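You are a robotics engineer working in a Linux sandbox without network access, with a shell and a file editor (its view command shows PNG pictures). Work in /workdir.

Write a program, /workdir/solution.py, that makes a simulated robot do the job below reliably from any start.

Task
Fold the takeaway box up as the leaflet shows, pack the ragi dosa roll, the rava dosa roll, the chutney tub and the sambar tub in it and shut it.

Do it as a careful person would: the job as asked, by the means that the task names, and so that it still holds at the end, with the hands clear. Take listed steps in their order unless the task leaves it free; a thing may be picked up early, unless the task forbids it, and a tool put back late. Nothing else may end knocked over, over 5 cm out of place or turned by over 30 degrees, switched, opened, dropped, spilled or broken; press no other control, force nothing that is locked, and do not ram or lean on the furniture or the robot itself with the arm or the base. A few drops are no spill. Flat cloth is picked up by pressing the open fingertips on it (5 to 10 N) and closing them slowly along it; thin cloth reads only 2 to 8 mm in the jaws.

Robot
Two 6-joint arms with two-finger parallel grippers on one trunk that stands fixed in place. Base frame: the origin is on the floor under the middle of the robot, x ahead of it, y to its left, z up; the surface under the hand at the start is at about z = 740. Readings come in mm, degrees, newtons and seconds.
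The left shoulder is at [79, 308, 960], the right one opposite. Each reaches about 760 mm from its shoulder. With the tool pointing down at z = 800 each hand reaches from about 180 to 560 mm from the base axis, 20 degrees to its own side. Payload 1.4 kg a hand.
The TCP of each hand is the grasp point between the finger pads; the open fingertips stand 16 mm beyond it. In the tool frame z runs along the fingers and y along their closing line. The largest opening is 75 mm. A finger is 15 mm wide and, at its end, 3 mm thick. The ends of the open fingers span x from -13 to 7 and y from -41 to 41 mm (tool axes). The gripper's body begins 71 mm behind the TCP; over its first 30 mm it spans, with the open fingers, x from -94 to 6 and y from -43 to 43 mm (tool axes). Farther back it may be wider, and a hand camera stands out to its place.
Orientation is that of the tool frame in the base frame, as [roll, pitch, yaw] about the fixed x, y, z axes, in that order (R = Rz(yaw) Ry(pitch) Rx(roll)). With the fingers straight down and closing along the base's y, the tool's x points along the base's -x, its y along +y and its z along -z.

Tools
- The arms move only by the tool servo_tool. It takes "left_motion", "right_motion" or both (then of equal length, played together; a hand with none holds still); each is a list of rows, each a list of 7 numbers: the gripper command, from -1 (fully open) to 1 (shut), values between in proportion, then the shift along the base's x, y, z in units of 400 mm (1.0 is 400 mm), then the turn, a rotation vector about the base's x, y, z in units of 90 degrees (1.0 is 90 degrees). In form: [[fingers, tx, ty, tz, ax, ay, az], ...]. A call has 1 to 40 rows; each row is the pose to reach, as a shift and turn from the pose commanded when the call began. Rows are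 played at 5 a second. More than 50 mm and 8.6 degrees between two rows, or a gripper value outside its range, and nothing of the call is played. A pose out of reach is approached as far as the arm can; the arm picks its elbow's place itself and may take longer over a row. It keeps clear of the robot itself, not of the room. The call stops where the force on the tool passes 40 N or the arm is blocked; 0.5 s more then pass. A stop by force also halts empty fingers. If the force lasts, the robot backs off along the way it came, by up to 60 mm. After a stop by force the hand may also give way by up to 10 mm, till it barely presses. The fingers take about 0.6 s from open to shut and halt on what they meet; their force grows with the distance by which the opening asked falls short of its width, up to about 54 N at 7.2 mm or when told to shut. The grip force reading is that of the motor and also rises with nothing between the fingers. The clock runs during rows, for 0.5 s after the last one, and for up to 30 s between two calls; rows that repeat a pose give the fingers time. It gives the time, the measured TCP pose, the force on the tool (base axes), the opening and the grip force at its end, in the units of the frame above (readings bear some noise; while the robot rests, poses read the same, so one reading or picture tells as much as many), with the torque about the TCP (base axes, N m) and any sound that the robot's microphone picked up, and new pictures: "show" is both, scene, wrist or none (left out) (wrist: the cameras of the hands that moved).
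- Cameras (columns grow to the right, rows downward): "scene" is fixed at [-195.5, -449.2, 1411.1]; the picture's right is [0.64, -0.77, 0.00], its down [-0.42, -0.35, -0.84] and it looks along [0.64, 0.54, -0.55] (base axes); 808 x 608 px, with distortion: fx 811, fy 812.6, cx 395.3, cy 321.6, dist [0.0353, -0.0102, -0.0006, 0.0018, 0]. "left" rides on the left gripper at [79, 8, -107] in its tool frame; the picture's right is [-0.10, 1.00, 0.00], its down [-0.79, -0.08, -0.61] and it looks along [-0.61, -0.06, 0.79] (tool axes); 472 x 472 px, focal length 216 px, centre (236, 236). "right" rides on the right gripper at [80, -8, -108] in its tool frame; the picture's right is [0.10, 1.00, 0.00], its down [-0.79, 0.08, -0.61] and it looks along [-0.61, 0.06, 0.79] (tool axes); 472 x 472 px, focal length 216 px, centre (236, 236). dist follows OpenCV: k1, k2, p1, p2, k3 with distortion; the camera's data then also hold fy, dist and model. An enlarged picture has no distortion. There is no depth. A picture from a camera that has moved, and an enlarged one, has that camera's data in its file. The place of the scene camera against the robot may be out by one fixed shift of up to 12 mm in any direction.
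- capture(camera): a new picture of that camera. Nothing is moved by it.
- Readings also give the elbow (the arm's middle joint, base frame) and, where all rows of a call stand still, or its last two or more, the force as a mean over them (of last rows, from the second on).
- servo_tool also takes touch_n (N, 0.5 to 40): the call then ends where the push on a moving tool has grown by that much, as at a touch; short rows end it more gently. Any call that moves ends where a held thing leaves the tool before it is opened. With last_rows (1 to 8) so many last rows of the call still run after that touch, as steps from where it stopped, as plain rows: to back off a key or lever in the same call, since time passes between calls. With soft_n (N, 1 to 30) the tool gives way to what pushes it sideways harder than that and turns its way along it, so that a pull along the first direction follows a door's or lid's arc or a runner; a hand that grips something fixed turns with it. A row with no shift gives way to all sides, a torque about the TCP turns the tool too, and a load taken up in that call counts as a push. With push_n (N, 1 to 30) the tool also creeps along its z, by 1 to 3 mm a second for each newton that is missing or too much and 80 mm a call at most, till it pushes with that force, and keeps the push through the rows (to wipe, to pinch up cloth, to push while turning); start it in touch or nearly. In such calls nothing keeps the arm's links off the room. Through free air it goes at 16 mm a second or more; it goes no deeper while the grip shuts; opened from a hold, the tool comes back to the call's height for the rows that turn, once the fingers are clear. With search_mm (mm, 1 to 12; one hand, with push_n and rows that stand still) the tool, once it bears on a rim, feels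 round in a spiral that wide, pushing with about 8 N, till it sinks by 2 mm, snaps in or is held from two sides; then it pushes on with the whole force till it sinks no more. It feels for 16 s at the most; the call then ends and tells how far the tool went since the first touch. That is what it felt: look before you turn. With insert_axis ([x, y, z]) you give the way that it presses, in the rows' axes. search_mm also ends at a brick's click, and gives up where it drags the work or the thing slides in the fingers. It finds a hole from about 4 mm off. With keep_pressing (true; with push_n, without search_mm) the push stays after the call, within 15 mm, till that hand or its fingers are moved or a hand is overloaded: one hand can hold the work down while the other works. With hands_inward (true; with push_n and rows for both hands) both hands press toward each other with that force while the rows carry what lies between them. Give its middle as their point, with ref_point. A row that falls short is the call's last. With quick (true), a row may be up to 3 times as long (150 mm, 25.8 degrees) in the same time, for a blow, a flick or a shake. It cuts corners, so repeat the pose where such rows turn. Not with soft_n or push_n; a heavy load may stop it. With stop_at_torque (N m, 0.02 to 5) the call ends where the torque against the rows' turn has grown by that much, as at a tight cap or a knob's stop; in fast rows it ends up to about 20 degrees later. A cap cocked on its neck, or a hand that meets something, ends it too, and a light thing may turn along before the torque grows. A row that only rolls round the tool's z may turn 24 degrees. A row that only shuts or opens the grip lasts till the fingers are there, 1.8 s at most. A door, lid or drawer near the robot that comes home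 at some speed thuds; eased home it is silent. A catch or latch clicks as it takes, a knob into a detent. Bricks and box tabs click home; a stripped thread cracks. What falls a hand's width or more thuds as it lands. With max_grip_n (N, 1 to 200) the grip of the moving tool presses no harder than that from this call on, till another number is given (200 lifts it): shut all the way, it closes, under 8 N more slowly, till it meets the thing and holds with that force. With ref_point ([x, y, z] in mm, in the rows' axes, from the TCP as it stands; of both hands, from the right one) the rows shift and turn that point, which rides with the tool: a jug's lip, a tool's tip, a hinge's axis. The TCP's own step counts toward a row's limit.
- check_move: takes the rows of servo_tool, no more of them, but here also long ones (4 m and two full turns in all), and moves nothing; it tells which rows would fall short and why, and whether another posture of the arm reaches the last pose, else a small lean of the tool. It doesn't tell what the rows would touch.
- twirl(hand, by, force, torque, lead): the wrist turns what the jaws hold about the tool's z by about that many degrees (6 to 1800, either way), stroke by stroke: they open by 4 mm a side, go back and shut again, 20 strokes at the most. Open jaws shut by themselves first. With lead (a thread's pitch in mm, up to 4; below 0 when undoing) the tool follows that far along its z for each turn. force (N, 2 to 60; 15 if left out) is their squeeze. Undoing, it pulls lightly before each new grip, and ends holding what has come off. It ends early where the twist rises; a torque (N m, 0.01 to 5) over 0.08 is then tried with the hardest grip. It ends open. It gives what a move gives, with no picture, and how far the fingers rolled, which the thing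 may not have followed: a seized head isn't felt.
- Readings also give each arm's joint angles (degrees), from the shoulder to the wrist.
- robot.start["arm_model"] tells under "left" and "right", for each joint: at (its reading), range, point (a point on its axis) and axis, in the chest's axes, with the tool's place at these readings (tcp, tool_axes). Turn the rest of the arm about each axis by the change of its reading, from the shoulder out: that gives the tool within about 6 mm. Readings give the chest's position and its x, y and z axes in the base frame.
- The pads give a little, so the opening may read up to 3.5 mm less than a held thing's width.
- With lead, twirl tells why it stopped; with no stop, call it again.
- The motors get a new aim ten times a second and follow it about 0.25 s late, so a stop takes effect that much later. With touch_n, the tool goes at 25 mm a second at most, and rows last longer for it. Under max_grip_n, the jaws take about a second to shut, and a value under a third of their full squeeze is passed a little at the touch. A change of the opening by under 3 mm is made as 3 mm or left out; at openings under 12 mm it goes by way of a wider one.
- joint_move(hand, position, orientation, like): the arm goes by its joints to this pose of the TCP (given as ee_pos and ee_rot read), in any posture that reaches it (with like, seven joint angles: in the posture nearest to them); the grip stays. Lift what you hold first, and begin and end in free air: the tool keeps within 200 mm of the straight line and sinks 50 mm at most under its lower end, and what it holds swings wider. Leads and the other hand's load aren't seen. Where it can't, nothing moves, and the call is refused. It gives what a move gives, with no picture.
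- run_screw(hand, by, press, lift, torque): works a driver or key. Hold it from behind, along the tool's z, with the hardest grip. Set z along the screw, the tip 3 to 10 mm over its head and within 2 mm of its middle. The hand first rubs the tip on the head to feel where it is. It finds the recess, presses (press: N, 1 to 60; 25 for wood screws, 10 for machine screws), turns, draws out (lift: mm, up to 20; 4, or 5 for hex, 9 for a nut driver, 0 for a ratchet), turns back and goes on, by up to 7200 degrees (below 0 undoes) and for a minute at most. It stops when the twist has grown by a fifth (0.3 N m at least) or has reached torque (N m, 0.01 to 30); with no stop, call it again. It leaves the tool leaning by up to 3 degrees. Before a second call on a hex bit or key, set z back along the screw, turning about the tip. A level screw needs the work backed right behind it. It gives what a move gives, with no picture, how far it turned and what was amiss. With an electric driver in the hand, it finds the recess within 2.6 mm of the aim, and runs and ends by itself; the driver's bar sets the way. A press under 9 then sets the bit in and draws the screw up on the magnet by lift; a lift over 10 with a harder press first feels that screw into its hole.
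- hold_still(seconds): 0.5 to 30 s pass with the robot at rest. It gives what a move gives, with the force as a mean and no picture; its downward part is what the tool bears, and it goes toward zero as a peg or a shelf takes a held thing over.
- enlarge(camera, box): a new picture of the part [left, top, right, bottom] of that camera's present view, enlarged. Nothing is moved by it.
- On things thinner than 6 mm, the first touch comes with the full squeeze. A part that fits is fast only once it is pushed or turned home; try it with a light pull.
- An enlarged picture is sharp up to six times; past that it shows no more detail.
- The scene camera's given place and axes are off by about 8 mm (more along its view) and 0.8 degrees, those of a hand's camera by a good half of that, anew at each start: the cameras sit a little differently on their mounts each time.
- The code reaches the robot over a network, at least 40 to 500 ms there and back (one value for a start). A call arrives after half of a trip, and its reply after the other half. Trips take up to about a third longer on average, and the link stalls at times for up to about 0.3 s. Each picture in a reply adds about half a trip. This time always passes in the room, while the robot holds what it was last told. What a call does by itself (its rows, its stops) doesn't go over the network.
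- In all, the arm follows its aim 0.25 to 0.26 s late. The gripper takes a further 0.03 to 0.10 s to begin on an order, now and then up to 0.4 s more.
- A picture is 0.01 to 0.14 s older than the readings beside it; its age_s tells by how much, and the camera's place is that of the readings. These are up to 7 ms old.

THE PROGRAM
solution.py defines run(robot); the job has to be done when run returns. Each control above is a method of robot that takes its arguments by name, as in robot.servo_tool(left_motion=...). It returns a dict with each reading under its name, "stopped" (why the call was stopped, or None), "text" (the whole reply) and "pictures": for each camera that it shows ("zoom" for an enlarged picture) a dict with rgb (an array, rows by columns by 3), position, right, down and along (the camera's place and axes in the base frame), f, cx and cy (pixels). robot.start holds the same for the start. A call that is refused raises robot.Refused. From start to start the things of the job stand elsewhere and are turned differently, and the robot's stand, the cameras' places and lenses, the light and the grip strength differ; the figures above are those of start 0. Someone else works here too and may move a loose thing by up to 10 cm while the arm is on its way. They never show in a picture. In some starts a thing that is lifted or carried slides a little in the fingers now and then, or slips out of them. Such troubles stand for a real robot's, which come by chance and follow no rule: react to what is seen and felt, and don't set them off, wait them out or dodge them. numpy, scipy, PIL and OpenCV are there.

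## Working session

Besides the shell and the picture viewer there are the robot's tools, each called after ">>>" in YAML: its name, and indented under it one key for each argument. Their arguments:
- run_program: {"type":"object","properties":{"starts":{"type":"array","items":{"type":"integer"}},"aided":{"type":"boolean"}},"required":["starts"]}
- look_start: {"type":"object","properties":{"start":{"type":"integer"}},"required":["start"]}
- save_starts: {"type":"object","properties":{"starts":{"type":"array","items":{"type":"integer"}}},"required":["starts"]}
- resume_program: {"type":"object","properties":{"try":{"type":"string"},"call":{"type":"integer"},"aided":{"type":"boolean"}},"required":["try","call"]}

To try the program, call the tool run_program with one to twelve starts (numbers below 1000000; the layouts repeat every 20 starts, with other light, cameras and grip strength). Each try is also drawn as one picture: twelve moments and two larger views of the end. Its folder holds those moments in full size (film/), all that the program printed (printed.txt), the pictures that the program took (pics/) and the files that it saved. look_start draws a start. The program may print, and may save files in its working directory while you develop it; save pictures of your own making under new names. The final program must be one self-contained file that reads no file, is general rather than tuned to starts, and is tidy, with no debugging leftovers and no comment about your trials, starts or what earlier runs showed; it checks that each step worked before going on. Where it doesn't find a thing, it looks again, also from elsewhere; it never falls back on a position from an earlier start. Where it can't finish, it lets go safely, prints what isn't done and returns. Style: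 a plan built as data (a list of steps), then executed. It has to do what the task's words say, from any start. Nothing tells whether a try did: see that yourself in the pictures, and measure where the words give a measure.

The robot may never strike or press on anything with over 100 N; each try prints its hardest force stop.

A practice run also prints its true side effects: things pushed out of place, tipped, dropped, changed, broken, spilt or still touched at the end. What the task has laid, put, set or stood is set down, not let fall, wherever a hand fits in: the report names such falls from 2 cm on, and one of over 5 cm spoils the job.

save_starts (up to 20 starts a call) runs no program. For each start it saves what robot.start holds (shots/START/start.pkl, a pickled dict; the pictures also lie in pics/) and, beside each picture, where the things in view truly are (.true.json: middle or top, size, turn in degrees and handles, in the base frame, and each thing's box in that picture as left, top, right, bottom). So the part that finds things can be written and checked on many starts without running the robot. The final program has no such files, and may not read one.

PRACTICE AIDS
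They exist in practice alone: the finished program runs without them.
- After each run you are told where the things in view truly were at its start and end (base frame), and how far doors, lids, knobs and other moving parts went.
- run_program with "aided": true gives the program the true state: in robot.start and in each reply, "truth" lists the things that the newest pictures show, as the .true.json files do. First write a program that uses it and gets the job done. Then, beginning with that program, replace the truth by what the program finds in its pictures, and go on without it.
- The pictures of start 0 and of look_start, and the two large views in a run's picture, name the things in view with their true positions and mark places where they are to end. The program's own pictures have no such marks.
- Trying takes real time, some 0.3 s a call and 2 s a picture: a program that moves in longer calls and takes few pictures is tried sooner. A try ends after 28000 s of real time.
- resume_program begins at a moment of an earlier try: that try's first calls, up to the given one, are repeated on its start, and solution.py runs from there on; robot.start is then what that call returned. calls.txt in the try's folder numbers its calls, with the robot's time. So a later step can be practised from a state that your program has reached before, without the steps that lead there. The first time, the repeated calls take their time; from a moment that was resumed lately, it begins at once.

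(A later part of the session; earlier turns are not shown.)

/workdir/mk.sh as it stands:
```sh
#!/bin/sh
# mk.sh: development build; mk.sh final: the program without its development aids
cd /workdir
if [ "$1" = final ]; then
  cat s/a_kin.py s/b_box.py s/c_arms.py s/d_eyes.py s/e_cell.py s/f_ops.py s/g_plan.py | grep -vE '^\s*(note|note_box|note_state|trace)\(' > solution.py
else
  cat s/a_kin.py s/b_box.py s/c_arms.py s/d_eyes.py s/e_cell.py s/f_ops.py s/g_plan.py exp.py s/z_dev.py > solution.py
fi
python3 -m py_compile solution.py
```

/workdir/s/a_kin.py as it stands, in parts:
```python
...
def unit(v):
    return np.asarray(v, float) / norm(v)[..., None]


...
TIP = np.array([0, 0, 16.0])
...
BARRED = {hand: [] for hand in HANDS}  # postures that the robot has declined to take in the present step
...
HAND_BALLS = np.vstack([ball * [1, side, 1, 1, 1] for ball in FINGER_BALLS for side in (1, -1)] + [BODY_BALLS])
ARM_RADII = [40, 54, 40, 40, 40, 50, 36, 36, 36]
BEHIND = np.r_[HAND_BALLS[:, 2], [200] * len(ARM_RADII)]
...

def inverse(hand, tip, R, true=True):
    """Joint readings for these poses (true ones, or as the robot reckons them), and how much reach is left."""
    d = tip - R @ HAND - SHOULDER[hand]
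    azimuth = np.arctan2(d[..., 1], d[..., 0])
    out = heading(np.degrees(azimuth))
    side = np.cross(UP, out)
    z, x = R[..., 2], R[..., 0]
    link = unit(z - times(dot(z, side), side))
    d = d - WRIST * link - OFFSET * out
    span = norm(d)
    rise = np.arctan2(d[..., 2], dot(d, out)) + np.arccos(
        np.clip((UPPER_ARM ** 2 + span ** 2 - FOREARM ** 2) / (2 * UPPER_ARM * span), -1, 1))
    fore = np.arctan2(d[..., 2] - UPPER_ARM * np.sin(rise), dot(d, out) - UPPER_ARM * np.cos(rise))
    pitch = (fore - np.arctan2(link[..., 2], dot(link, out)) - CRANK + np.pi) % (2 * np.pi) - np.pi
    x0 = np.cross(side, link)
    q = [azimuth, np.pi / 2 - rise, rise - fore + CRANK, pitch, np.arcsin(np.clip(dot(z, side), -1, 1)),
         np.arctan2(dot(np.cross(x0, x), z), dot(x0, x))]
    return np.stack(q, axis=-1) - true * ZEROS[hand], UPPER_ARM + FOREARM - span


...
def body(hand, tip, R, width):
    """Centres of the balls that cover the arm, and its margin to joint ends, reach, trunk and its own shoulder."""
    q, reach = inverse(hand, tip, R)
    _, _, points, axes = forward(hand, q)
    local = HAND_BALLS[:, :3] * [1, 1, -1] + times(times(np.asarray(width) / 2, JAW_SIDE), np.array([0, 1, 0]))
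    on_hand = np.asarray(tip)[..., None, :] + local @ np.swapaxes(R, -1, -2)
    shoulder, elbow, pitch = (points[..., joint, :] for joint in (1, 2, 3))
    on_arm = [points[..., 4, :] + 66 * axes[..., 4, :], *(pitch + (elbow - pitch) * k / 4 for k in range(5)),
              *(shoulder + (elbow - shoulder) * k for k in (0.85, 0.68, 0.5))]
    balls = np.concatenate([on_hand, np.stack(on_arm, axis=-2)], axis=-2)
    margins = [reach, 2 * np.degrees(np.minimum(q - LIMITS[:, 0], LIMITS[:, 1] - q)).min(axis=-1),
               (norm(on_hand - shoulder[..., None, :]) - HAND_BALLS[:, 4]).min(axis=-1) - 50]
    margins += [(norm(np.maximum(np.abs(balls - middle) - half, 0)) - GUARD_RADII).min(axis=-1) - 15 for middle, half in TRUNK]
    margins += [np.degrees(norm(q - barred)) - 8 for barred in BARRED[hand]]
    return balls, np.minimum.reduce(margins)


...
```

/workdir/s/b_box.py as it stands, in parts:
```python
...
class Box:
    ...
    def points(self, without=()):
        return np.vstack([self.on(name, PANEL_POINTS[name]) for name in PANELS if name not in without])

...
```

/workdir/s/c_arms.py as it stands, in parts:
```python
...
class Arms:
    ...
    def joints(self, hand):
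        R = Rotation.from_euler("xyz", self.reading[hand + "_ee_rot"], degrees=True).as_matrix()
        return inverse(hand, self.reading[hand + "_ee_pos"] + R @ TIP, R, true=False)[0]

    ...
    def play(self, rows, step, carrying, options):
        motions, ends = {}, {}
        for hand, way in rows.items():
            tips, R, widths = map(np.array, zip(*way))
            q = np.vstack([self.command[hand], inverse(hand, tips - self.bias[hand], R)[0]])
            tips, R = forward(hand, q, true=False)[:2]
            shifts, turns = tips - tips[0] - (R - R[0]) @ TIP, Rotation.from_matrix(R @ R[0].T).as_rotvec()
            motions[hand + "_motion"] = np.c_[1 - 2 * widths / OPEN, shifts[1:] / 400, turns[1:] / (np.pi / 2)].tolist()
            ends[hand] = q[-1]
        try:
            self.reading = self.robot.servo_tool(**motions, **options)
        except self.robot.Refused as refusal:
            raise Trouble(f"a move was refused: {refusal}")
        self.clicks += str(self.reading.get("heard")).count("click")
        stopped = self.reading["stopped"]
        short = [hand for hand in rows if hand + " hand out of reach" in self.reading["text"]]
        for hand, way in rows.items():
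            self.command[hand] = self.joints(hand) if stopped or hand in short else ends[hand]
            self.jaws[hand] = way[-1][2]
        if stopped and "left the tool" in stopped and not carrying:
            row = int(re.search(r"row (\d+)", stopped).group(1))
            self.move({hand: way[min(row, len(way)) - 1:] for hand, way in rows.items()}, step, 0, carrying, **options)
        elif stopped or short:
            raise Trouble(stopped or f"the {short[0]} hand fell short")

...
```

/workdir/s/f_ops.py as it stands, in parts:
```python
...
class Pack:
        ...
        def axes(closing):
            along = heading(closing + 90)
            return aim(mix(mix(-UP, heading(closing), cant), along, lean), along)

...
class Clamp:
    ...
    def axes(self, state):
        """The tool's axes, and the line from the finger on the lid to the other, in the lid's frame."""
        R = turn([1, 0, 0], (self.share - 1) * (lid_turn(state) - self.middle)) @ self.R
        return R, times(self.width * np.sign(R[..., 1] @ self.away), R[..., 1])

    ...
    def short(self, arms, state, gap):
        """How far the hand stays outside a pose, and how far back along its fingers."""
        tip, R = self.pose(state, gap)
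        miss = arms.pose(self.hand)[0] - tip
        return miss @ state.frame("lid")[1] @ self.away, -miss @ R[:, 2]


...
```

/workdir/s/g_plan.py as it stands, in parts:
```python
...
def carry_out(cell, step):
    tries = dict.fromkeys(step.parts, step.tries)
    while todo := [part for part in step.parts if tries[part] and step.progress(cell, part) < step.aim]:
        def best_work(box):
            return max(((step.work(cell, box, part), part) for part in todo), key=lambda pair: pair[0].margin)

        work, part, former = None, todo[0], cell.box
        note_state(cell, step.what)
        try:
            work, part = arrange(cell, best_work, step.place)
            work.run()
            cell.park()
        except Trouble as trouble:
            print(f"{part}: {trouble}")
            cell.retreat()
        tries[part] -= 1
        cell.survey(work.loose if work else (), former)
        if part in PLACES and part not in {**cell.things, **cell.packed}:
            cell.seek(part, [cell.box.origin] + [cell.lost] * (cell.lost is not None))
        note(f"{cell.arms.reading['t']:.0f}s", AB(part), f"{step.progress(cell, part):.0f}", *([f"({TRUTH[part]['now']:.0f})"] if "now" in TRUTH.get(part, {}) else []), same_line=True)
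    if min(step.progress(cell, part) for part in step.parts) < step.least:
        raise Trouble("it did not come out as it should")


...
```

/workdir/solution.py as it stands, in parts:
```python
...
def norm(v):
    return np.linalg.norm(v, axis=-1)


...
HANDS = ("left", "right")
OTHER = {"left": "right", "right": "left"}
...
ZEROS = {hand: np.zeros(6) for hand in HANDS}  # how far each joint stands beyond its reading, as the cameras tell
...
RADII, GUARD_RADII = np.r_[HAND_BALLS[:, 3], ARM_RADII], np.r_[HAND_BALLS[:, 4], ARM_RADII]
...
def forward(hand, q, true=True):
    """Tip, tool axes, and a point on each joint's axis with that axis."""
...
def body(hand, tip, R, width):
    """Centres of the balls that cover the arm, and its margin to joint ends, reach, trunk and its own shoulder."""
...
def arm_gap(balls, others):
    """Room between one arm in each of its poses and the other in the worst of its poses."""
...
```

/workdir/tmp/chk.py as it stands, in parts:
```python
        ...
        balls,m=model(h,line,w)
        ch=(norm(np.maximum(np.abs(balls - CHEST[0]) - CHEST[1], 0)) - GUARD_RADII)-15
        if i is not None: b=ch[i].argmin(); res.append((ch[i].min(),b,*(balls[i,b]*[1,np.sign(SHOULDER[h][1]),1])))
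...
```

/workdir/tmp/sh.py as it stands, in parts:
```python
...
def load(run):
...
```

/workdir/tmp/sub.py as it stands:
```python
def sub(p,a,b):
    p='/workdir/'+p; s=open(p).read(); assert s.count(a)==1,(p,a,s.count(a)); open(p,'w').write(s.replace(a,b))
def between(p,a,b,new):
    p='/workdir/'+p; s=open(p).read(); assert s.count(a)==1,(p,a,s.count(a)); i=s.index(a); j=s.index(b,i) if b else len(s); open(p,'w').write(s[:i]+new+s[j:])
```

```bash
cd /workdir; cat runs/077_start34/solution.py | sed -n '/^def run(robot):/,$p' | tail -n +24 | head -90; python3 - <<'E'
import pickle,sys
from solution import *
np.set_printoptions(precision=0,suppress=True,linewidth=200)
for h in HANDS: ZEROS[h][:]=0
for run,t,h,q,w,qo,wo in pickle.load(open('tmp/shorts.pkl','rb')):
    if run=='074_start34' or h=='right': continue
    balls,m=body(h,*forward(h,q)[:2],w); ob=body(OTHER[h],*forward(OTHER[h],qo)[:2],wo)[0]
    D=norm(balls[:,:,None]-ob)-GUARD_RADII[:,None]-GUARD_RADII-12
    print(run,t,np.degrees(q[-1]))
    for i in (-4,-3,-2,-1):
        print('  ',[(int(a),int(b),int(D[i,a,b])) for a,b in zip(*np.unravel_index(np.argsort(D[i].ravel())[:6],D[i].shape))])
    print(balls[-1,[22,25,26,30]].tolist(), ob[25:].round().tolist())
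E
```

```text
    import pickle, time
    arms, out, t0 = Arms(robot), [], time.time()
    samples = pickle.load(open("/workdir/tmp/samples.pkl", "rb"))
    for i in np.random.default_rng(0).permutation(len(samples)):
        kind, h, line, w, qo, wo = samples[i]
        if time.time() - t0 > 240:
            break
        paths = {h: (np.vstack([np.linspace(arms.command[h], line[0], 9)[1:], line]), w)}
        if qo is not None:
            paths[OTHER[h]] = np.vstack([np.linspace(arms.command[OTHER[h]], qo, 9)[1:], [qo] * len(line)]), wo
        motions = {}
        for hand, (qs, width) in paths.items():
            tips, R = forward(hand, np.vstack([arms.command[hand], qs]), true=False)[:2]
            shifts, turns = tips - tips[0] - (R - R[0]) @ TIP, Rotation.from_matrix(R @ R[0].T).as_rotvec()
            motions[hand + "_motion"] = np.c_[np.full(len(qs), 1 - 2 * width / OPEN), shifts[1:] / 400, turns[1:] / (np.pi / 2)].tolist()
        try:
            text = robot.check_move(**motions)["text"]
        except robot.Refused as e:
            text = "refused " + str(e)
        out.append((*samples[i], text))
        pickle.dump(out, open("checks.pkl", "wb"))
    print(len(out), time.time() - t0, collections.Counter(re.findall(r"row \d+: ([a-z' ]+)", " ".join(o[-1] for o in out))))
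# development aids (not part of the final program)
import pickle
np.set_printoptions(precision=1, suppress=True, linewidth=200)
TRUTH, FRESH, SHOTS, LOG, DETAIL, CELLS = {}, set(), [], [], [], []
AB = lambda n: "".join(w[0] for w in n.split())


def absorb(reply):
    if "truth" in reply:
        FRESH.clear()
    for t in reply.get("truth", []):
        n = t["name"].replace("takeaway box ", ""); TRUTH[n] = t; FRESH.add(n)


def note(*words, quiet=False, same_line=False):
    f = lambda w: f"{w:.0f}" if isinstance(w, float) and abs(w) > 1 else {AB(k): round(v) for k, v in w.items()} if isinstance(w, dict) else w
    line = " ".join(str(f(w)) for w in words)
    DETAIL.append(f"[{len(LOG) + len(SHOTS)} t={CELLS[-1].arms.reading['t']:.0f}] " + line)
    if not quiet:
        print(line, end=" | " if same_line else "\n")


def true_angles():
    return " ".join(f"{AB(n)}={t['now']:.0f}" for n, t in sorted(TRUTH.items()) if n in FRESH and "now" in t and abs(t["now"]) > 1.6)


def note_box(tag, cell, views, box=None):
    box, b = box or cell.box, TRUTH.get("takeaway box")
    miss = np.r_[box.origin[:2] - b["centre"][:2], wrap(box.yaw - b["yaw"])] if b else ""
    parts = [f"{AB(n)}={a:.0f}" + (f"({TRUTH[n]['now']:.0f})" if n in FRESH and abs(TRUTH[n]["now"] - a) > 3 else "")
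             for n, a in box.angles.items() if n != "base" and (abs(a) > 3 or n in FRESH and abs(TRUTH[n]["now"]) > 3)]
    note(tag, box.place.round(), miss, [round(float(fits(box, v)), 2) for v in views], *([views[0].error] if tag == "confirm" else []), *parts, quiet=True)
    SHOTS[-1]["fit"] = (box.place, box.angles)


def trace(lane, finger):
    note("   lane %.0f,%.0f F%.0f,%.0f" % (*lane.where(finger), *lane.felt(finger)), true_angles(), quiet=True)


_play, _picture, _init = Arms.play, Cell.picture, Cell.__init__
def _logged(self, rows, *a):
    reading = self.reading
    try:
        return _play(self, rows, *a)
    finally:
        absorb(self.reading)
        LOG.append((rows, {k: v for k, v in self.reading.items() if k not in ("pictures", "text")}))
def _shot(cell, hand):
    out = _picture(cell, hand)
    SHOTS.append(dict(n=len(LOG) + len(SHOTS), args=({k: v for k, v in out[0].items() if k != "rgb"}, *out[1:]), lens=dict(cell.cameras), known=dict(TRUTH), fresh=set(FRESH), zeros={h: z.copy() for h, z in ZEROS.items()},
                      box=cell.box and (cell.box.place, cell.box.angles), packed=dict(cell.packed)))
    return out
class Spy:
    def __init__(self, robot): self.robot = robot
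    def __getattr__(self, name): return getattr(self.robot, name)
    def capture(self, **k):
        reply = self.robot.capture(**k); absorb(reply); return reply
def _made(cell, robot):
    _init(cell, Spy(robot)); CELLS.append(cell); absorb(robot.start)
Arms.play, Cell.picture, Cell.__init__ = _logged, _shot, _made


def state(cell):
    return dict(box=cell.box and (cell.box.place, cell.box.angles), things={n: (*t.foot[:2], t.yaw, t.foot[2]) for n, t in cell.things.items()}, packed=dict(cell.packed),
                fixtures=cell.fixtures, table_edge=cell.table_edge, mirrored=cell.mirrored, cameras=dict(cell.cameras), zeros={h: z.copy() for h, z in ZEROS.items()})
def restore(cell, s):
    cell.box = Box(*s["box"][0], TABLE, s["box"][1]); cell.things = {n: Thing(n, *t) for n, t in s["things"].items()}
    cell.packed, cell.fixtures, cell.table_edge, cell.cameras = dict(s["packed"]), s["fixtures"], s["table_edge"], s["cameras"]
074_start24 1537.9 [-56.  21.  97.  45.  -9.  33.]
   [(0, 22, 50), (2, 22, 52), (4, 22, 55), (6, 22, 62), (8, 22, 68), (10, 22, 80)]
   [(25, 29, 60), (18, 28, 62), (0, 22, 64), (18, 29, 65), (2, 22, 66), (25, 28, 67)]
   [(25, 30, 36), (25, 29, 40), (18, 29, 45), (18, 30, 53), (14, 28, 57), (18, 28, 57)]
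   [(25, 30, 30), (25, 29, 38), (18, 29, 43), (18, 30, 48), (14, 29, 54), (19, 30, 55)]
[[276.3124044781857, 85.13219370210783, 976.7984985577092], [310.5698591490928, -64.655465465012, 1092.6244646099071], [262.67059976396916, 5.052546447620472, 1144.2351614231159], [124.31646072667593, 206.39995966397106, 1206.8625627929114]] [[569.0, -73.0, 869.0], [512.0, -98.0, 946.0], [460.0, -121.0, 973.0], [408.0, -144.0, 1000.0], [356.0, -168.0, 1027.0], [304.0, -191.0, 1054.0], [270.0, -206.0, 1040.0], [231.0, -223.0, 1024.0], [191.0, -241.0, 1007.0]]
074_start33 1722.3 [-53.  16. 102.  47. -12.  37.]
   [(0, 22, 51), (2, 22, 55), (4, 22, 59), (6, 22, 68), (8, 22, 71), (18, 27, 79)]
   [(18, 28, 60), (0, 22, 61), (25, 28, 62), (2, 22, 64), (4, 22, 68), (18, 27, 70)]
   [(25, 29, 47), (18, 28, 49), (25, 28, 51), (18, 29, 53), (14, 28, 54), (25, 30, 60)]
   [(25, 29, 34), (25, 30, 39), (18, 29, 42), (25, 28, 49), (14, 28, 49), (18, 28, 49)]
[[277.3885678440248, 109.94022217620598, 982.8189038073562], [312.7540791044073, -38.34200219747691, 1097.1676633806446], [263.10765307338454, 28.11576277630425, 1151.3507590566564], [116.7745727579426, 224.0003457554736, 1213.1625682558001]] [[549.0, -33.0, 886.0], [496.0, -62.0, 964.0], [445.0, -90.0, 988.0], [394.0, -118.0, 1012.0], [343.0, -146.0, 1037.0], [292.0, -174.0, 1061.0], [259.0, -191.0, 1046.0], [223.0, -211.0, 1029.0], [185.0, -232.0, 1011.0]]
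074_start33 1770.7 [-58.  16. 112.  34.  -7.  33.]
   [(25, 29, 25), (25, 30, 30), (25, 28, 41), (18, 29, 52), (18, 28, 58), (14, 28, 62)]
   [(25, 29, 26), (25, 30, 28), (25, 28, 46), (18, 29, 58), (25, 31, 64), (18, 28, 65)]
   [(25, 30, 27), (25, 29, 29), (25, 28, 51), (25, 31, 59), (18, 29, 64), (18, 30, 72)]
   [(25, 30, 27), (25, 29, 29), (25, 28, 51), (25, 31, 59), (18, 29, 64), (18, 30, 72)]
[[251.72621511657914, 106.88881315357928, 943.631151332446], [276.4717739802638, -44.49244384287378, 1059.507183279947], [231.1147804109599, 27.688521244424777, 1110.003335741499], [108.87733613239396, 222.21677374754114, 1214.030285107172]] [[547.0, -32.0, 886.0], [493.0, -62.0, 964.0], [442.0, -90.0, 989.0], [392.0, -117.0, 1014.0], [341.0, -145.0, 1039.0], [290.0, -173.0, 1064.0], [258.0, -191.0, 1048.0], [222.0, -211.0, 1031.0], [184.0, -232.0, 1012.0]]
074_start23 1716.1 [-57.  21.  96.  42.  -7.  22.]
   [(0, 22, 35), (2, 22, 40), (4, 22, 45), (6, 22, 56), (8, 22, 56), (19, 28, 67)]
   [(18, 28, 45), (19, 29, 51), (25, 29, 53), (18, 29, 54), (14, 28, 55), (0, 22, 55)]
   [(25, 30, 29), (18, 29, 30), (25, 29, 34), (18, 28, 38), (19, 30, 38), (14, 28, 39)]
   [(25, 30, 18), (18, 29, 24), (25, 29, 30), (19, 30, 32), (18, 30, 33), (14, 29, 38)]
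[[257.75462203309337, 70.97568839928451, 979.9074305960162], [304.63753225898716, -73.05507608215221, 1104.28549906087], [256.4144398059823, 0.4817571987169629, 1149.9371967871386], [121.73127356972611, 205.86413807582744, 1207.2378281783067]] [[563.0, -56.0, 876.0], [504.0, -85.0, 951.0], [453.0, -110.0, 978.0], [402.0, -135.0, 1004.0], [350.0, -159.0, 1031.0], [299.0, -184.0, 1058.0], [266.0, -200.0, 1043.0], [228.0, -219.0, 1026.0], [188.0, -238.0, 1009.0]]
```

```bash
cd /workdir; sed -i 's/np.abs(balls - CHEST\[0\]) - CHEST\[1\]/np.abs(balls - TRUNK[0, 0]) - TRUNK[0, 1]/' tmp/short.py tmp/chk.py
python3 - <<'E'
import pickle,sys
from solution import *
for h in HANDS: ZEROS[h][:]=0
rng=np.random.default_rng(1)
base=[(q[-1],qo) for run,t,h,q,w,qo,wo in pickle.load(open('tmp/shorts.pkl','rb')) if run!='074_start34' and h=='left']
out=[]
for k in range(3000):
    q,qo=base[k%len(base)]
    qo=qo+np.radians(rng.normal(0,[6,10,10,8,8,15])); q=q+np.radians(rng.normal(0,[0,8,8,15,20,40]))
    line=q+np.radians(np.linspace(22,-22,23))[:,None]*np.eye(6)[0]
    balls,m=body('left',*forward('left',line)[:2],52); ob,mo=body('right',*forward('right',qo)[:2],0)
    g=arm_gap(balls,ob)
    if m.min()>8 and mo>0 and g[0]>50 and g.min()<10: out.append(('arm','left',line,52,qo,0))
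    if len(out)==300: break
print(len(out),k); pickle.dump(out,open('tmp/samples.pkl','wb'))
E
sed -n '/^def run(robot):/,/^# development aids/p' runs/077_start34/solution.py | awk '/^def run\(robot\):/{n++} n==2' | grep -v "^# development" > exp.py; (echo; echo; cat exp.py) > tmp/e && mv tmp/e exp.py; head -8 exp.py; ./mk.sh
```

```text
200 2999


def run(robot):
    import pickle, time
    arms, out, t0 = Arms(robot), [], time.time()
    samples = pickle.load(open("/workdir/tmp/samples.pkl", "rb"))
    for i in np.random.default_rng(0).permutation(len(samples)):
        kind, h, line, w, qo, wo = samples[i]
```

>>> run_program:
  starts: [34]
  aided: true

```text
start 34: the program ran to its end; ended at 27 s after 200 calls; force stops 0; side effects: none; picture: runs/078_start34/film.png
truly, at the start (base frame, mm): takeaway box middle [349.0, 89.0, 741.0], turned -172.0 degrees; ragi dosa roll middle [450.0, -392.0, 756.0], turned -126.0 degrees; takeaway box inside top [350.0, 87.0, 743.0], turned -172.0 degrees; rava dosa roll middle [413.0, -440.0, 756.0], turned -129.0 degrees; chutney tub middle [236.0, 367.0, 754.0], turned -177.0 degrees; sambar tub middle [341.0, 463.0, 754.0], turned -121.0 degrees; takeaway box front wall middle [333.0, 211.0, 741.0], turned to -0.0 degrees (shut 90.0, open 0.0); takeaway box wall top middle [329.0, 240.0, 741.0], turned to -0.0 degrees (shut 90.0, open 0.0); takeaway box left front ear middle [450.0, 225.0, 741.0], turned to -0.0 degrees (shut 90.0, open 0.0); takeaway box inner wall middle [325.0, 270.0, 741.0], turned to -0.0 degrees (shut 90.0, open 0.0); takeaway box left side middle [466.0, 104.0, 741.0], turned to 0.0 degrees (shut 90.0, open 0.0); takeaway box right front ear middle [216.0, 195.0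, 741.0], turned to -0.0 degrees (shut 90.0, open 0.0); takeaway box right side middle [232.0, 73.0, 741.0], turned to 0.0 degrees (shut 90.0, open 0.0); takeaway box back wall middle [365.0, -34.0, 741.0], turned to -0.0 degrees (shut 90.0, open 0.0); takeaway box left back ear middle [482.0, -18.0, 741.0], turned to 0.0 degrees (shut 90.0, open 0.0); steel dosa platter middle [431.0, -416.0, 744.0], turned -128.0 degrees
truly, at the end (base frame, mm): takeaway box middle [349.0, 89.0, 741.0], turned -172.0 degrees; ragi dosa roll middle [450.0, -392.0, 756.0], turned -126.0 degrees; takeaway box inside top [350.0, 87.0, 743.0], turned -172.0 degrees; rava dosa roll middle [413.0, -440.0, 756.0], turned -129.0 degrees; chutney tub middle [236.0, 367.0, 754.0], turned -177.0 degrees; sambar tub middle [341.0, 463.0, 754.0], turned -121.0 degrees; takeaway box front wall middle [333.0, 211.0, 741.0], turned to -0.0 degrees (shut 90.0, open 0.0); takeaway box wall top middle [329.0, 240.0, 741.0], turned to -0.0 degrees (shut 90.0, open 0.0); takeaway box left front ear middle [450.0, 225.0, 741.0], turned to -0.0 degrees (shut 90.0, open 0.0); takeaway box inner wall middle [325.0, 270.0, 741.0], turned to -0.0 degrees (shut 90.0, open 0.0); takeaway box left side middle [466.0, 104.0, 741.0], turned to 0.0 degrees (shut 90.0, open 0.0); takeaway box right front ear middle [216.0, 195.0, 741.0], turned to -0.0 degrees (shut 90.0, open 0.0); takeaway box right side middle [232.0, 73.0, 741.0], turned to 0.0 degrees (shut 90.0, open 0.0); takeaway box back wall middle [365.0, -34.0, 741.0], turned to -0.0 degrees (shut 90.0, open 0.0); takeaway box left back ear middle [482.0, -18.0, 741.0], turned to 0.0 degrees (shut 90.0, open 0.0); steel dosa platter middle [431.0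, -416.0, 744.0], turned -128.0 degrees
truly, parts that move: takeaway box front wall turns from 90 (shut) to 0 (open) degrees: -0 at the start, -0 to -0 on the way, -0 at the end; takeaway box wall top turns from 90 (shut) to 0 (open) degrees: -0 at the start, -0 to -0 on the way, -0 at the end; takeaway box left front ear turns from 90 (shut) to 0 (open) degrees: -0 at the start, -0 to -0 on the way, -0 at the end; takeaway box inner wall turns from 90 (shut) to 0 (open) degrees: -0 at the start, -0 to -0 on the way, -0 at the end; takeaway box left side turns from 90 (shut) to 0 (open) degrees: 0 at the start, 0 to 0 on the way, 0 at the end; takeaway box right front ear turns from 90 (shut) to 0 (open) degrees: -0 at the start, -0 to -0 on the way, -0 at the end; takeaway box right side turns from 90 (shut) to 0 (open) degrees: 0 at the start, 0 to 0 on the way, 0 at the end; takeaway box back wall turns from 90 (shut) to 0 (open) degrees: -0 at the start, -0 to -0 on the way, -0 at the end
200 58.61247968673706 Counter({'the arm would meet the other arm': 196})
```

```bash
cd /workdir; : > exp.py; cat > tmp/chk3.py <<'E'
import sys,pickle,re,numpy as np
sys.path.insert(0,'/workdir')
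from solution import *
np.set_printoptions(precision=0,suppress=True,linewidth=200)
for h in HANDS: ZEROS[h][:]=0
def first(text,h):
    m=re.search(h+r" hand would fall short: row ([\d, ]+)",text)
    return m and [int(x) for x in re.findall(r"\d+",m.group(1))]
DATA=[]
for f in ('077','078'):
  for kind,h,line,w,qo,wo,text in pickle.load(open(f'/workdir/runs/{f}_start34/checks.pkl','rb')):
    rows=first(text,h)
    if kind!='arm' or rows and rows[0]<=9 or (OTHER[h]+" hand would") in text or rows and 'other arm' not in text: continue
    DATA.append((f,h,line,w,qo,wo,rows[0]-9 if rows else None,text))
def model(hand,q,w): return body(hand,*forward(hand,q)[:2],w)[0]
if __name__=='__main__':
    res=[]
    for f,h,line,w,qo,wo,i,text in DATA:
        if f=='078' and i is not None:
            b,o=model(h,line,w),model(OTHER[h],qo,wo)
            D=norm(b[i][:,None]-o)-GUARD_RADII[:,None]-GUARD_RADII-12
            res.append((D.min(),*np.unravel_index(D.argmin(),D.shape)))
    res=np.array(res); print(len(res),np.percentile(res[:,0],[0,10,50,75,90,100]))
    import collections
    for k,n in collections.Counter(map(tuple,res[:,1:].astype(int).tolist())).most_common():
        print(k,n,np.percentile(res[(res[:,1:]==k).all(axis=1),0],[0,25,50,75,100]))
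    print(DATA[-1][-1])
E
python3 tmp/chk3.py
```

```text
196 [-7. 11. 27. 40. 45. 72.]
(1, 28) 29 [ 2. 22. 28. 40. 43.]
(1, 29) 22 [ 7. 25. 32. 41. 49.]
(0, 29) 20 [11. 18. 24. 32. 40.]
(0, 28) 15 [-2. 15. 27. 38. 48.]
(1, 27) 13 [13. 16. 24. 28. 57.]
(15, 29) 12 [13. 41. 45. 50. 63.]
(15, 30) 8 [15. 39. 44. 53. 72.]
(0, 27) 8 [ 3. 12. 19. 28. 51.]
(25, 29) 5 [24. 26. 30. 41. 44.]
(1, 30) 5 [20. 21. 26. 40. 52.]
(15, 28) 5 [13. 19. 20. 35. 44.]
(14, 29) 5 [16. 27. 34. 38. 42.]
(14, 28) 5 [17. 21. 22. 22. 24.]
(1, 26) 4 [-7. -2.  4. 10. 11.]
(25, 30) 4 [14. 22. 31. 38. 42.]
(0, 26) 4 [-6. 17. 26. 32. 42.]
(19, 28) 3 [ 3.  8. 12. 12. 13.]
(18, 30) 3 [40. 50. 60. 61. 62.]
(7, 30) 3 [36. 37. 37. 42. 47.]
(7, 28) 3 [ 3.  4.  6. 15. 24.]
(19, 29) 2 [22. 24. 26. 28. 30.]
(19, 30) 2 [29. 31. 32. 34. 36.]
(18, 28) 2 [ 1.  4.  7. 10. 12.]
(1, 22) 2 [17. 18. 20. 21. 22.]
(0, 22) 1 [35. 35. 35. 35. 35.]
(3, 29) 1 [44. 44. 44. 44. 44.]
(6, 29) 1 [10. 10. 10. 10. 10.]
(22, 30) 1 [27. 27. 27. 27. 27.]
(14, 30) 1 [38. 38. 38. 38. 38.]
(25, 28) 1 [14. 14. 14. 14. 14.]
(4, 28) 1 [33. 33. 33. 33. 33.]
(4, 29) 1 [42. 42. 42. 42. 42.]
(0, 30) 1 [15. 15. 15. 15. 15.]
(18, 29) 1 [43. 43. 43. 43. 43.]
(4, 27) 1 [36. 36. 36. 36. 36.]
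(6, 28) 1 [38. 38. 38. 38. 38.]
left hand would fall short: row 18, 19, 20, 21, 22, 23, 24, 25, 26, 27, 28, 29, 30, 31 (row 18: the arm would meet the other arm; short by 17.0 mm and 2.0 degrees; another posture of the arm reaches the last pose)
```

```bash
cd /workdir; cat > tmp/chk4.py <<'E'
from chk3 import *
def frames(h,q):
    tip,R,P,A=forward(h,q); side=A[...,1,:]
    def fr(o,x): x=unit(x); return o,np.stack([x,side,np.cross(x,side)],axis=-1)
    return {'upper':fr(P[...,1,:],P[...,2,:]-P[...,1,:]),'fore':fr(P[...,2,:],P[...,3,:]-P[...,2,:]),'link4':fr(P[...,3,:],P[...,4,:]-P[...,3,:]),'hand':(tip,R)}
G={'upper':(range(0,330,20),range(-90,91,15),range(-90,91,15)),'fore':(range(-60,320,20),range(-90,91,15),range(-90,121,15)),'link4':(range(-60,140,20),range(-90,91,15),range(-120,121,15)),'hand':(range(-130,131,20),range(-90,91,15),range(-240,1,20))}
rows=[]
for f,h,line,w,qo,wo,i,text in DATA:
    if i is None: rows.append((h,line[-1],w,qo,wo,0)); continue
    rows.append((h,line[i],w,qo,wo,1))
    for j in (i-1,i-2):
        if j>=0: rows.append((h,line[j],w,qo,wo,0))
bad=np.array([r[-1] for r in rows])==1
own=np.array([model(h,q,w) for h,q,w,qo,wo,_ in rows]); oth=np.array([model(OTHER[h],qo,wo) for h,q,w,qo,wo,_ in rows])
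gap=(norm(own[:,:,None]-oth[:,None])-GUARD_RADII[:,None]-GUARD_RADII-12).min(axis=(1,2))
un=bad&(gap>5); print(bad.sum(),un.sum(),np.percentile(gap[~bad],[0,5,25,50]))
for link,g in G.items():
    pts=np.array(list(itertools.product(*g)),float); d=[]
    for k,(h,q,w,qo,wo,_) in enumerate(rows):
        dd=[]
        for hh,qq,balls in ((h,q,oth[k]),(OTHER[h],qo,own[k])):
            o,A=frames(hh,qq)[link]; loc=(balls-o)@A
            dd.append((norm(pts[:,None]-loc)-GUARD_RADII).min(axis=1))
        d.append(np.minimum(*dd))
    d=np.array(d); r=np.percentile(d[~bad],3,axis=0); n=(d[un]<r+3).sum(axis=0)
    for k in np.argsort(-n)[:4]: print(link,pts[k],'r',r[k].round(),n[k])
E
cd tmp; python3 chk4.py
```

```text
302 189 [-40. -20.  -7.  22.]
upper [320.  15. -15.] r 64.0 99
upper [320.  30. -15.] r 53.0 98
upper [320.  30.   0.] r 52.0 95
upper [320.  45.  15.] r 41.0 90
fore [40. 30. 45.] r 51.0 108
fore [40. 60. 60.] r 24.0 99
fore [40. 45. 60.] r 35.0 97
fore [40. 45. 45.] r 41.0 97
link4 [-60.  60. -75.] r 17.0 22
link4 [-60.  45. -75.] r 28.0 21
link4 [-60.  75. -60.] r 10.0 20
link4 [ -40.   75. -120.] r 10.0 20
hand [-90.   0.   0.] r -3.0 29
hand [-110.   15.    0.] r -6.0 29
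hand [-90.  15. -20.] r 10.0 28
hand [-90.  30.   0.] r 2.0 27
```

```bash
cd /workdir; cat >> tmp/chk4.py <<'E'
print('greedy')
cands=[(l,np.array(p,float)) for l,g in {'fore':(range(-60,280,15),(0,),range(-60,121,10)),'upper':(range(100,340,20),(0,),range(-90,91,15)),'link4':(range(-60,140,20),(0,),range(-120,121,15)),'hand':(range(-130,131,20),(0,),range(-240,1,20))}.items() for p in itertools.product(*g)]
d=np.zeros((len(rows),len(cands)))
for k,(h,q,w,qo,wo,_) in enumerate(rows):
    dd=[]
    for hh,qq,balls in ((h,q,oth[k]),(OTHER[h],qo,own[k])):
        F=frames(hh,qq); pts=np.array([F[l][0]+F[l][1]@p for l,p in cands])
        dd.append((norm(pts[:,None]-balls)-GUARD_RADII).min(axis=1))
    d[k]=np.minimum(*dd)
left=un.copy()
for it in range(5):
    r=np.percentile(d[~bad],5,axis=0); n=(d[left]<r+5).sum(axis=0); k=np.argmax(n); print(cands[k],r[k],n[k],left.sum()); left&=~(d[:,k]<r[k]+5)
E
cd tmp; python3 chk4.py | tail -6
```

```text
greedy
('fore', array([45.,  0., 30.])) 77.15840709183858 117 189
('upper', array([320.,   0., -30.])) 76.82406919388687 16 72
('hand', array([-90.,   0.,   0.])) 1.2018829598660676 12 56
('fore', array([150.,   0.,   0.])) 73.3751303317316 8 44
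('fore', array([-60.,   0., 100.])) 85.70932067573295 7 36
```

```bash
cd /workdir; cat > tmp/chk5.py <<'E'
from chk3 import *
import glob
def q_of(r,hand):
    R = Rotation.from_euler("xyz", r[hand + "_ee_rot"], degrees=True).as_matrix()
    return inverse(hand, r[hand + "_ee_pos"] + R @ TIP, R, true=False)[0]
rows=[]
for f,h,line,w,qo,wo,i,text in DATA:
    if i is None: continue
    rows.append((h,line[i],w,qo,wo,1))
    if i>0: rows.append((h,line[i-1],w,qo,wo,0))
for d in sorted(glob.glob('/workdir/runs/074*')):
    for rr,r in pickle.load(open(d+'/log.pkl','rb')):
        q,qo=q_of(r,'left'),q_of(r,'right')
        if norm(forward('left',q)[0]-forward('right',qo)[0])<250: rows.append(('left',q,r['left_width'],qo,r['right_width'],2))
for run,t,h,q,w,qo,wo in pickle.load(open('/workdir/tmp/shorts.pkl','rb')):
    if run!='074_start34' and h=='left': rows.append((h,q[-1],w[-1],qo,wo,3))
kind=np.array([r[-1] for r in rows])
def pts(h,q,w):
    b=model(h,q,w); tip,R,P,A=forward(h,q); x=unit(P[3]-P[2]); return b,P[2],x,np.cross(x,A[1])
OWN=[pts(h,q,w) for h,q,w,qo,wo,_ in rows]; OTH=[pts(OTHER[h],qo,wo) for h,q,w,qo,wo,_ in rows]
def ev(extra):
    def f(L): return np.array([np.vstack([b]+[e+x*a+z*c for a,c,r in extra]) for b,e,x,z in L])
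    rad=np.r_[GUARD_RADII,[r for a,c,r in extra]]
    g=(norm(f(OWN)[:,:,None]-f(OTH)[:,None])-rad[:,None]-rad-12).min(axis=(1,2))
    print(extra,'\n  short',np.percentile(g[kind==1],[50,75,90,97]),'ok',np.percentile(g[kind==0],[10,25,50]),'logged',np.percentile(g[kind==2],[0,1,3,10,30]),'real',g[kind==3])
ev([])
ev([(45,30,65)])
ev([(45,30,65),(130,15,55)])
ev([(30,30,72),(110,20,60),(180,10,50)])
ev([(20,30,75),(80,20,68),(140,10,62),(200,0,55)])
ev([(20,0,75),(80,0,68),(140,0,62),(200,0,55)])
ev([(14,58,55),(80,42,55),(140,27,50)])
E
cd tmp; python3 chk5.py
```

```text
[] 
  short [17. 34. 43. 51.] ok [-13.  -5.  24.] logged [-25.   3.  13.  24.  41.] real [30. 35. 28. 19.]
[(45, 30, 65)] 
  short [-4.  5. 13. 22.] ok [-13.  -7.   5.] logged [-25.  -0.  10.  23.  40.] real [ -0.  -1.   3. -12.]
[(45, 30, 65), (130, 15, 55)] 
  short [-5.  4. 12. 21.] ok [-14.  -8.   2.] logged [-25.  -0.   9.  22.  40.] real [ -0.  -1.   3. -12.]
[(30, 30, 72), (110, 20, 60), (180, 10, 50)] 
  short [-8. -0.  8. 16.] ok [-16. -10.  -1.] logged [-25.  -2.   8.  22.  40.] real [ -7.  -5.  -2. -20.]
[(20, 30, 75), (80, 20, 68), (140, 10, 62), (200, 0, 55)] 
  short [-10.  -3.   4.  14.] ok [-18. -11.  -4.] logged [-25.  -7.   5.  22.  39.] real [ -9.  -5.  -4. -23.]
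[(20, 0, 75), (80, 0, 68), (140, 0, 62), (200, 0, 55)] 
  short [-7.  7. 16. 23.] ok [-24. -16.   1.] logged [-25.  -6.   7.  21.  38.] real [ 1.  7. -3. -9.]
[(14, 58, 55), (80, 42, 55), (140, 27, 50)] 
  short [-6.  5. 15. 21.] ok [-16.  -9.  -0.] logged [-25.  -3.  10.  22.  40.] real [ 8.  5. 20. -8.]
```

```bash
cd /workdir; python3 - <<'E'
import sys; sys.path.insert(0,'tmp')
from sub import *
p='s/a_kin.py'
between(p,'ARM_RADII = [','''def inverse''','''# Balls that cover the forearm: how far from the elbow, how far above the line to the wrist, and the same two radii.
FOREARM_BALLS = np.array([(252, 0, 54, 54), (180, 10, 40, 50), (110, 20, 40, 60), (30, 30, 50, 72), (0, 0, 50, 50)], float)
ARM_RADII = np.vstack([(40, 40), FOREARM_BALLS[:, 2:], [(36, 36)] * 3])  # wrist motor, forearm, upper arm
BEHIND = np.r_[HAND_BALLS[:, 2], [200] * len(ARM_RADII)]
RADII, GUARD_RADII = np.vstack([HAND_BALLS[:, 3:], ARM_RADII]).T


''')
sub(p,'''    on_arm = [points[..., 4, :] + 66 * axes[..., 4, :], *(pitch + (elbow - pitch) * k / 4 for k in range(5)),
              *(shoulder + (elbow - shoulder) * k for k in (0.85, 0.68, 0.5))]
''','''    along = unit(pitch - elbow)
    on_arm = [points[..., 4, :] + 66 * axes[..., 4, :],
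              *(elbow + far * along + high * np.cross(along, axes[..., 2, :]) for far, high in FOREARM_BALLS[:, :2]),
              *(shoulder + (elbow - shoulder) * k for k in (0.85, 0.68, 0.5))]
''')
p='s/c_arms.py'
sub(p,'''        motions, ends = {}, {}
''','''        motions, postures = {}, {}
''')
sub(p,'''            ends[hand] = q[-1]
''','''            postures[hand] = q
''')
sub(p,'''        short = [hand for hand in rows if hand + " hand out of reach" in self.reading["text"]]
        for hand, way in rows.items():
            self.command[hand] = self.joints(hand) if stopped or hand in short else ends[hand]
''','''        short = re.findall(r"(left|right) hand out of reach\\D*(\\d+)", self.reading["text"])
        for hand, row in short:
            BARRED[hand].append(postures[hand][int(row)])
        for hand, way in rows.items():
            self.command[hand] = self.joints(hand) if stopped or hand in dict(short) else postures[hand][-1]
''')
sub(p,'f"the {short[0]} hand fell short"','f"the {short[0][0]} hand fell short"')
sub('s/g_plan.py','''    tries = dict.fromkeys(step.parts, step.tries)
''','''    tries = dict.fromkeys(step.parts, step.tries)
    BARRED.update({hand: [] for hand in HANDS})
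''')
E
./mk.sh; cd tmp; python3 chk3.py | head -1; cd ..; grep -rh "out of reach" runs/0*/ --include=*.txt | grep -o "out of reach.\{0,70\}" | sed 's/[0-9]\+/N/g' | sort | uniq -c | sort -rn | head; grep -n "out of reach\|\"text\"\|'text'" tmp/fake.py
```

```text
196 [-29. -18.  -3.   4.  10.  23.]
     26 out of reach, approached as far as the arm can: row N (row N: the arm would meet t
      6 out of reach, approached as far as the arm can: row N (row N: joint N at its end (
      3 out of reach, approached as far as the arm can: row N (row N: joint N at its end
      2 out of reach, approached as far as the arm can: row N (row N: the arm would meet
30:        r['t']+=len(m if m is not None else k['left_motion'])/5+.8; r['text']=''; r['stopped']=None; r.pop('truth',None); s.r=r; return r
```

```bash
cd /workdir; for r in runs/074*; do echo $r; awk '/arrange front wall/{p=1} /arrange back wall/{p=0} p' $r/detail.txt | grep "confirm\|survey" | cut -c1-125 | tail -4; done
```

```text
runs/074_start21
[458 t=915] confirm [395.  43. 181.] [-9.9 -6.7 -0.1] [0.72] [ 0.4 -0.2  0.1  0.3  0.2  0.3] fw=3 wt=22(3) iw=44(63) rs=93(88
[465 t=926] confirm [395.  51. 180.] [-10.2   0.7  -0.7] [0.69] [-0.4  0.6 -0.   0.  -0.7 -6. ] fw=3 wt=22(3) iw=44(63) rs=93
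[474 t=941] confirm [394.  50. 181.] [-7.7 -0.7 -0.4] [0.76] [-0.5  0.2 -0.   0.   0.  -5.7] fw=4 wt=22(3) iw=44(63) rs=93(88
[527 t=1020] survey [393.  47. 181.] [-8.8 -4.  -0.2] [0.81, 0.86] fw=7(4) wt=24(3) iw=46(68) rs=92 rlw=-4(0) rfe=90 rbe=90 l
runs/074_start22
[374 t=691] confirm [393. -29. 171.] [  8.6 -14.7  -0.8] [0.87] [ 0.3 -0.4 -0.   0.1  0.4  0.5] fw=87 wt=83(70) iw=100(108) r
[381 t=700] confirm [391. -25. 171.] [  6.9 -10.8  -0.6] [0.8] [-0.2 -0.  -0.   0.2 -0.3 -1.7] fw=87 wt=83(70) iw=100(108) rs
[390 t=715] confirm [395. -22. 171.] [ 9.  -9.6 -0.6] [0.84] [ 0.   0.2  0.  -0.4 -0.3 -0.3] fw=87 wt=83(70) iw=100(108) rs=9
[445 t=792] survey [395. -25. 172.] [  9.4 -10.1  -1.3] [0.87, 0.85] fw=89 wt=89 iw=89 rs=91 rfe=90 rbe=90 ls=94 llw=-3(0) lf
runs/074_start23
[323 t=600] confirm [390. 141. 181.] [-7.  -4.2 -0.8] [0.83] [ 0.3 -0.2 -0.  -0.1  0.3  0.7] lf=-3(0) rs=90 rfe=89 rbe=89 ls=
[330 t=609] confirm [388. 146. 181.] [-9.4  0.8 -1.1] [0.75] [-0.1  0.  -0.   0.2 -0.5 -1.8] lf=-3 rs=90 rfe=89 rbe=89 ls=90 
[339 t=624] confirm [388. 146. 181.] [-9.7  1.2 -1.4] [0.68] [-0.5 -0.   0.  -0.1 -0.  -4.4] lf=-3 rs=91 rfe=89 rbe=89 ls=90 
[393 t=695] survey [392. 134. 182.] [-9.1 -2.  -0.4] [0.88, 0.87] fw=89 wt=91 iw=91 rs=92 rfe=90 rbe=89 ls=92 llw=-5 lfe=90 l
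runs/074_start24
[302 t=666] confirm [394.  39. 170.] [ 4.9 -7.  -0.7] [0.75] [ 0.5  0.2 -0.1 -0.4  0.1 -0.9] rs=93(88) rlw=4(0) rfe=92 rbe=89
[309 t=677] confirm [385.  44. 170.] [-4.4 -2.2 -1. ] [0.69] [-0.2  0.7 -0.   0.8 -0.4 -4. ] rs=92(88) rlw=4 rfe=92 rbe=89 ls
[318 t=694] confirm [387.  44. 169.] [-1.  -2.2 -1.9] [0.69] [-0.6  0.6  0.  -0.2 -0.  -4.8] rs=92 rlw=4 rfe=92 rbe=89 ls=88 
[371 t=782] survey [390.  39. 169.] [ 1.8 -4.4 -1. ] [0.87, 0.88] fw=87 wt=89(92) iw=90(87) rs=92 rlw=4(0) rfe=90 rbe=90 ls=9
runs/074_start27
[366 t=689] confirm [356.  62. 170.] [-5.1  3.7 -0.1] [0.79] [ 0.5 -0.1 -0.1 -0.5 -0.2  0. ] iw=3(-0) lf=-3(0) rs=91 rfe=88 r
[373 t=698] confirm [355.  61. 169.] [-6.1  3.1 -0.6] [0.78] [ 0.4 -0.1  0.   0.1  0.1 -0.1] lf=-3 rs=91 rfe=88 rbe=91 ls=90 
[382 t=713] confirm [356.  60. 169.] [-4.9  4.2 -1. ] [0.69] [-1.   0.1  0.  -0.1  0.1 -3.8] iw=3 lf=-3 rs=91 rfe=88 rbe=91 l
[435 t=784] survey [353.  54. 169.] [-6.9  2.   0.3] [0.9, 0.9] fw=87 wt=89 iw=90 lf=-4(0) rs=91 rfe=90 rbe=91 ls=90 llw=-5(0
runs/074_start29
[448 t=833] confirm [396. 144. 180.] [-1.1 -1.4  1.3] [0.81] [ 0.  -0.2 -0.1 -0.1  0.3 -1.3] fw=87(90) wt=81(70) iw=103(109) 
[455 t=842] confirm [393. 151. 179.] [-3.7  5.5  0.1] [0.83] [-0.1 -0.  -0.   0.2 -0.6 -2.2] fw=86(90) wt=81(70) iw=103(109) 
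[464 t=856] confirm [395. 150. 179.] [-3.5  3.5  0.8] [0.79] [-0.5 -0.2  0.  -0.1  0.1 -1.3] fw=86(90) wt=81(70) iw=103(108) 
[516 t=926] survey [393. 148. 179.] [-4.8  1.4  1. ] [0.88, 0.88] fw=87 wt=89(81) iw=90(98) rs=91 rfe=90 rbe=91 ls=92 llw=-4 
runs/074_start31
[293 t=565] confirm [386.  32. 179.] [-1.6 -7.8 -0.7] [0.82] [0.4 0.1 0.  0.1 0.3 0.2] rs=91 rfe=83(90) rbe=90 ls=91 llw=-4 l
[299 t=573] confirm [384.  38. 179.] [-3.8 -2.3 -1.1] [0.82] [-0.   0.2 -0.   0.2 -0.5 -1.4] rs=91 rfe=83(90) rbe=90 ls=91 ll
[308 t=588] confirm [388.  38. 178.] [ 1.  -1.2 -2.3] [0.8] [-0.6  0.3  0.1 -0.3 -0.  -3.8] rs=91 rfe=83(90) rbe=90 ls=90 llw
[361 t=661] survey [389.  31. 178.] [ 0.7 -5.3 -1.2] [0.87, 0.84] fw=87 wt=91(95) iw=91(85) rs=92 rfe=90 rbe=90 ls=92 llw=-4(
runs/074_start33
[289 t=658] confirm [391.  42. 171.] [ 6.  -1.2  0. ] [0.81] [ 0.3  0.1 -0.  -0.1 -0.2  0.5] rs=93(89) rfe=88 rbe=92 ls=89 lf
[296 t=670] confirm [389.  41. 170.] [ 3.6 -1.7 -0.6] [0.78] [ 0.1  0.1  0.   0.2  0.1 -3.5] rs=93(89) rfe=88 rbe=92 ls=89 lf
[305 t=687] confirm [390.  40. 170.] [ 7.4 -3.2 -0.9] [0.74] [-0.7  0.5  0.  -0.2  0.1 -4.9] rs=93(89) rfe=88 rbe=92 ls=89 lf
[357 t=776] survey [390.  37. 170.] [ 5.5 -3.1  0.1] [0.89, 0.9] fw=87 wt=89 iw=90 rs=91 rfe=90 rbe=92 ls=90 llw=-3(0) lfe=90
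runs/074_start34
[272 t=530] confirm [387.  79. 181.] [-4.2  4.   0.6] [0.76] [ 0.2 -0.3  0.1  0.4  0.   2.6] rs=92 rfe=90 rbe=90 ls=90 llw=-3
[279 t=540] confirm [389.  80. 181.] [-1.8  5.1  0.6] [0.78] [-0.1 -0.3 -0.  -0.2 -0.1 -1.1] rs=93 rfe=90 rbe=90 ls=90 llw=-3
[288 t=555] confirm [389.  80. 181.] [-0.4  4.5  0.9] [0.63] [-0.7  0.2 -0.   0.   0.1 -5.3] rs=92(89) rfe=90 rbe=90 ls=89 ll
[342 t=630] survey [388.  74. 181.] [-1.1  1.4  0.8] [0.88, 0.9] fw=87 wt=89 iw=89 rs=93(90) rfe=90 rbe=91 ls=90 lfe=90 lbe=8
runs/074_start36
[368 t=722] confirm [409. 143. 180.] [4.6 4.6 0. ] [0.78] [ 0.1  0.1  0.   0.1 -0.2  1.6] lf=-3(0) rs=90 rfe=89 rbe=92 ls=89 
[375 t=732] confirm [411. 144. 180.] [6.9 5.9 0.1] [0.83] [-0.3 -0.3 -0.  -0.2 -0.1 -0.9] lf=-3 rs=91 rfe=89 rbe=92 ls=89 llw
[384 t=746] confirm [411. 144. 181.] [7.4 5.2 0.6] [0.58] [-0.4 -0.2 -0.  -0.  -0.  -3.8] lf=-3 rs=91(88) rfe=89 rbe=92 ls=89
[437 t=819] survey [412. 130. 181.] [6.6 0.8 0.4] [0.89, 0.89] fw=87 wt=89 iw=90 rs=92 rfe=90 rbe=91 ls=90 llw=-4 lfe=90 lbe=
runs/074_start38
[340 t=740] confirm [384. 106. 180.] [-16.8   6.7   2. ] [0.8] [-0.4 -0.3  0.2  0.7 -0.1  5.7] rs=91 rfe=85(93) rbe=91 ls=90 
[347 t=751] confirm [396. 108. 180.] [-5.4  9.2  1.9] [0.78] [-0.3 -0.   0.  -1.  -0.2 -1.4] rs=91 rfe=85(93) rbe=91 ls=90 lf
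[356 t=767] confirm [397. 108. 180.] [-5.1  8.8  1.6] [0.64] [-0.6  0.2  0.  -0.1  0.  -4.4] rs=91 rfe=85(93) rbe=90 ls=90 lf
[411 t=855] survey [395.  98. 180.] [-8.2  3.7  1.5] [0.86, 0.89] fw=88 wt=88 iw=89 rs=91 rlw=-4(0) rfe=90 rbe=91 ls=91 lfe=9
runs/074_start39
[331 t=655] confirm [354.  57. 179.] [-20.1   6.9   1.7] [0.82] [-0.1 -0.2  0.2  0.9 -0.   4. ] rs=91 rfe=91 rbe=91 ls=90 llw
[338 t=664] confirm [369.  59. 179.] [-5.4  9.4  2.1] [0.83] [ 0.1 -0.2 -0.  -1.3 -0.2 -0.7] rs=91 rfe=91 rbe=91 ls=90 llw=-3
[347 t=680] confirm [369.  57. 179.] [-4.   8.   1.6] [0.68] [-0.7 -0.   0.  -0.   0.2 -3.9] rs=91 rfe=91 rbe=91 ls=90 llw=-3
[401 t=759] survey [366.  52. 179.] [-8.1  5.   1.7] [0.89, 0.89] fw=89 wt=89(85) iw=90(94) rs=91 rfe=90 rbe=91 ls=92 llw=-4(
```

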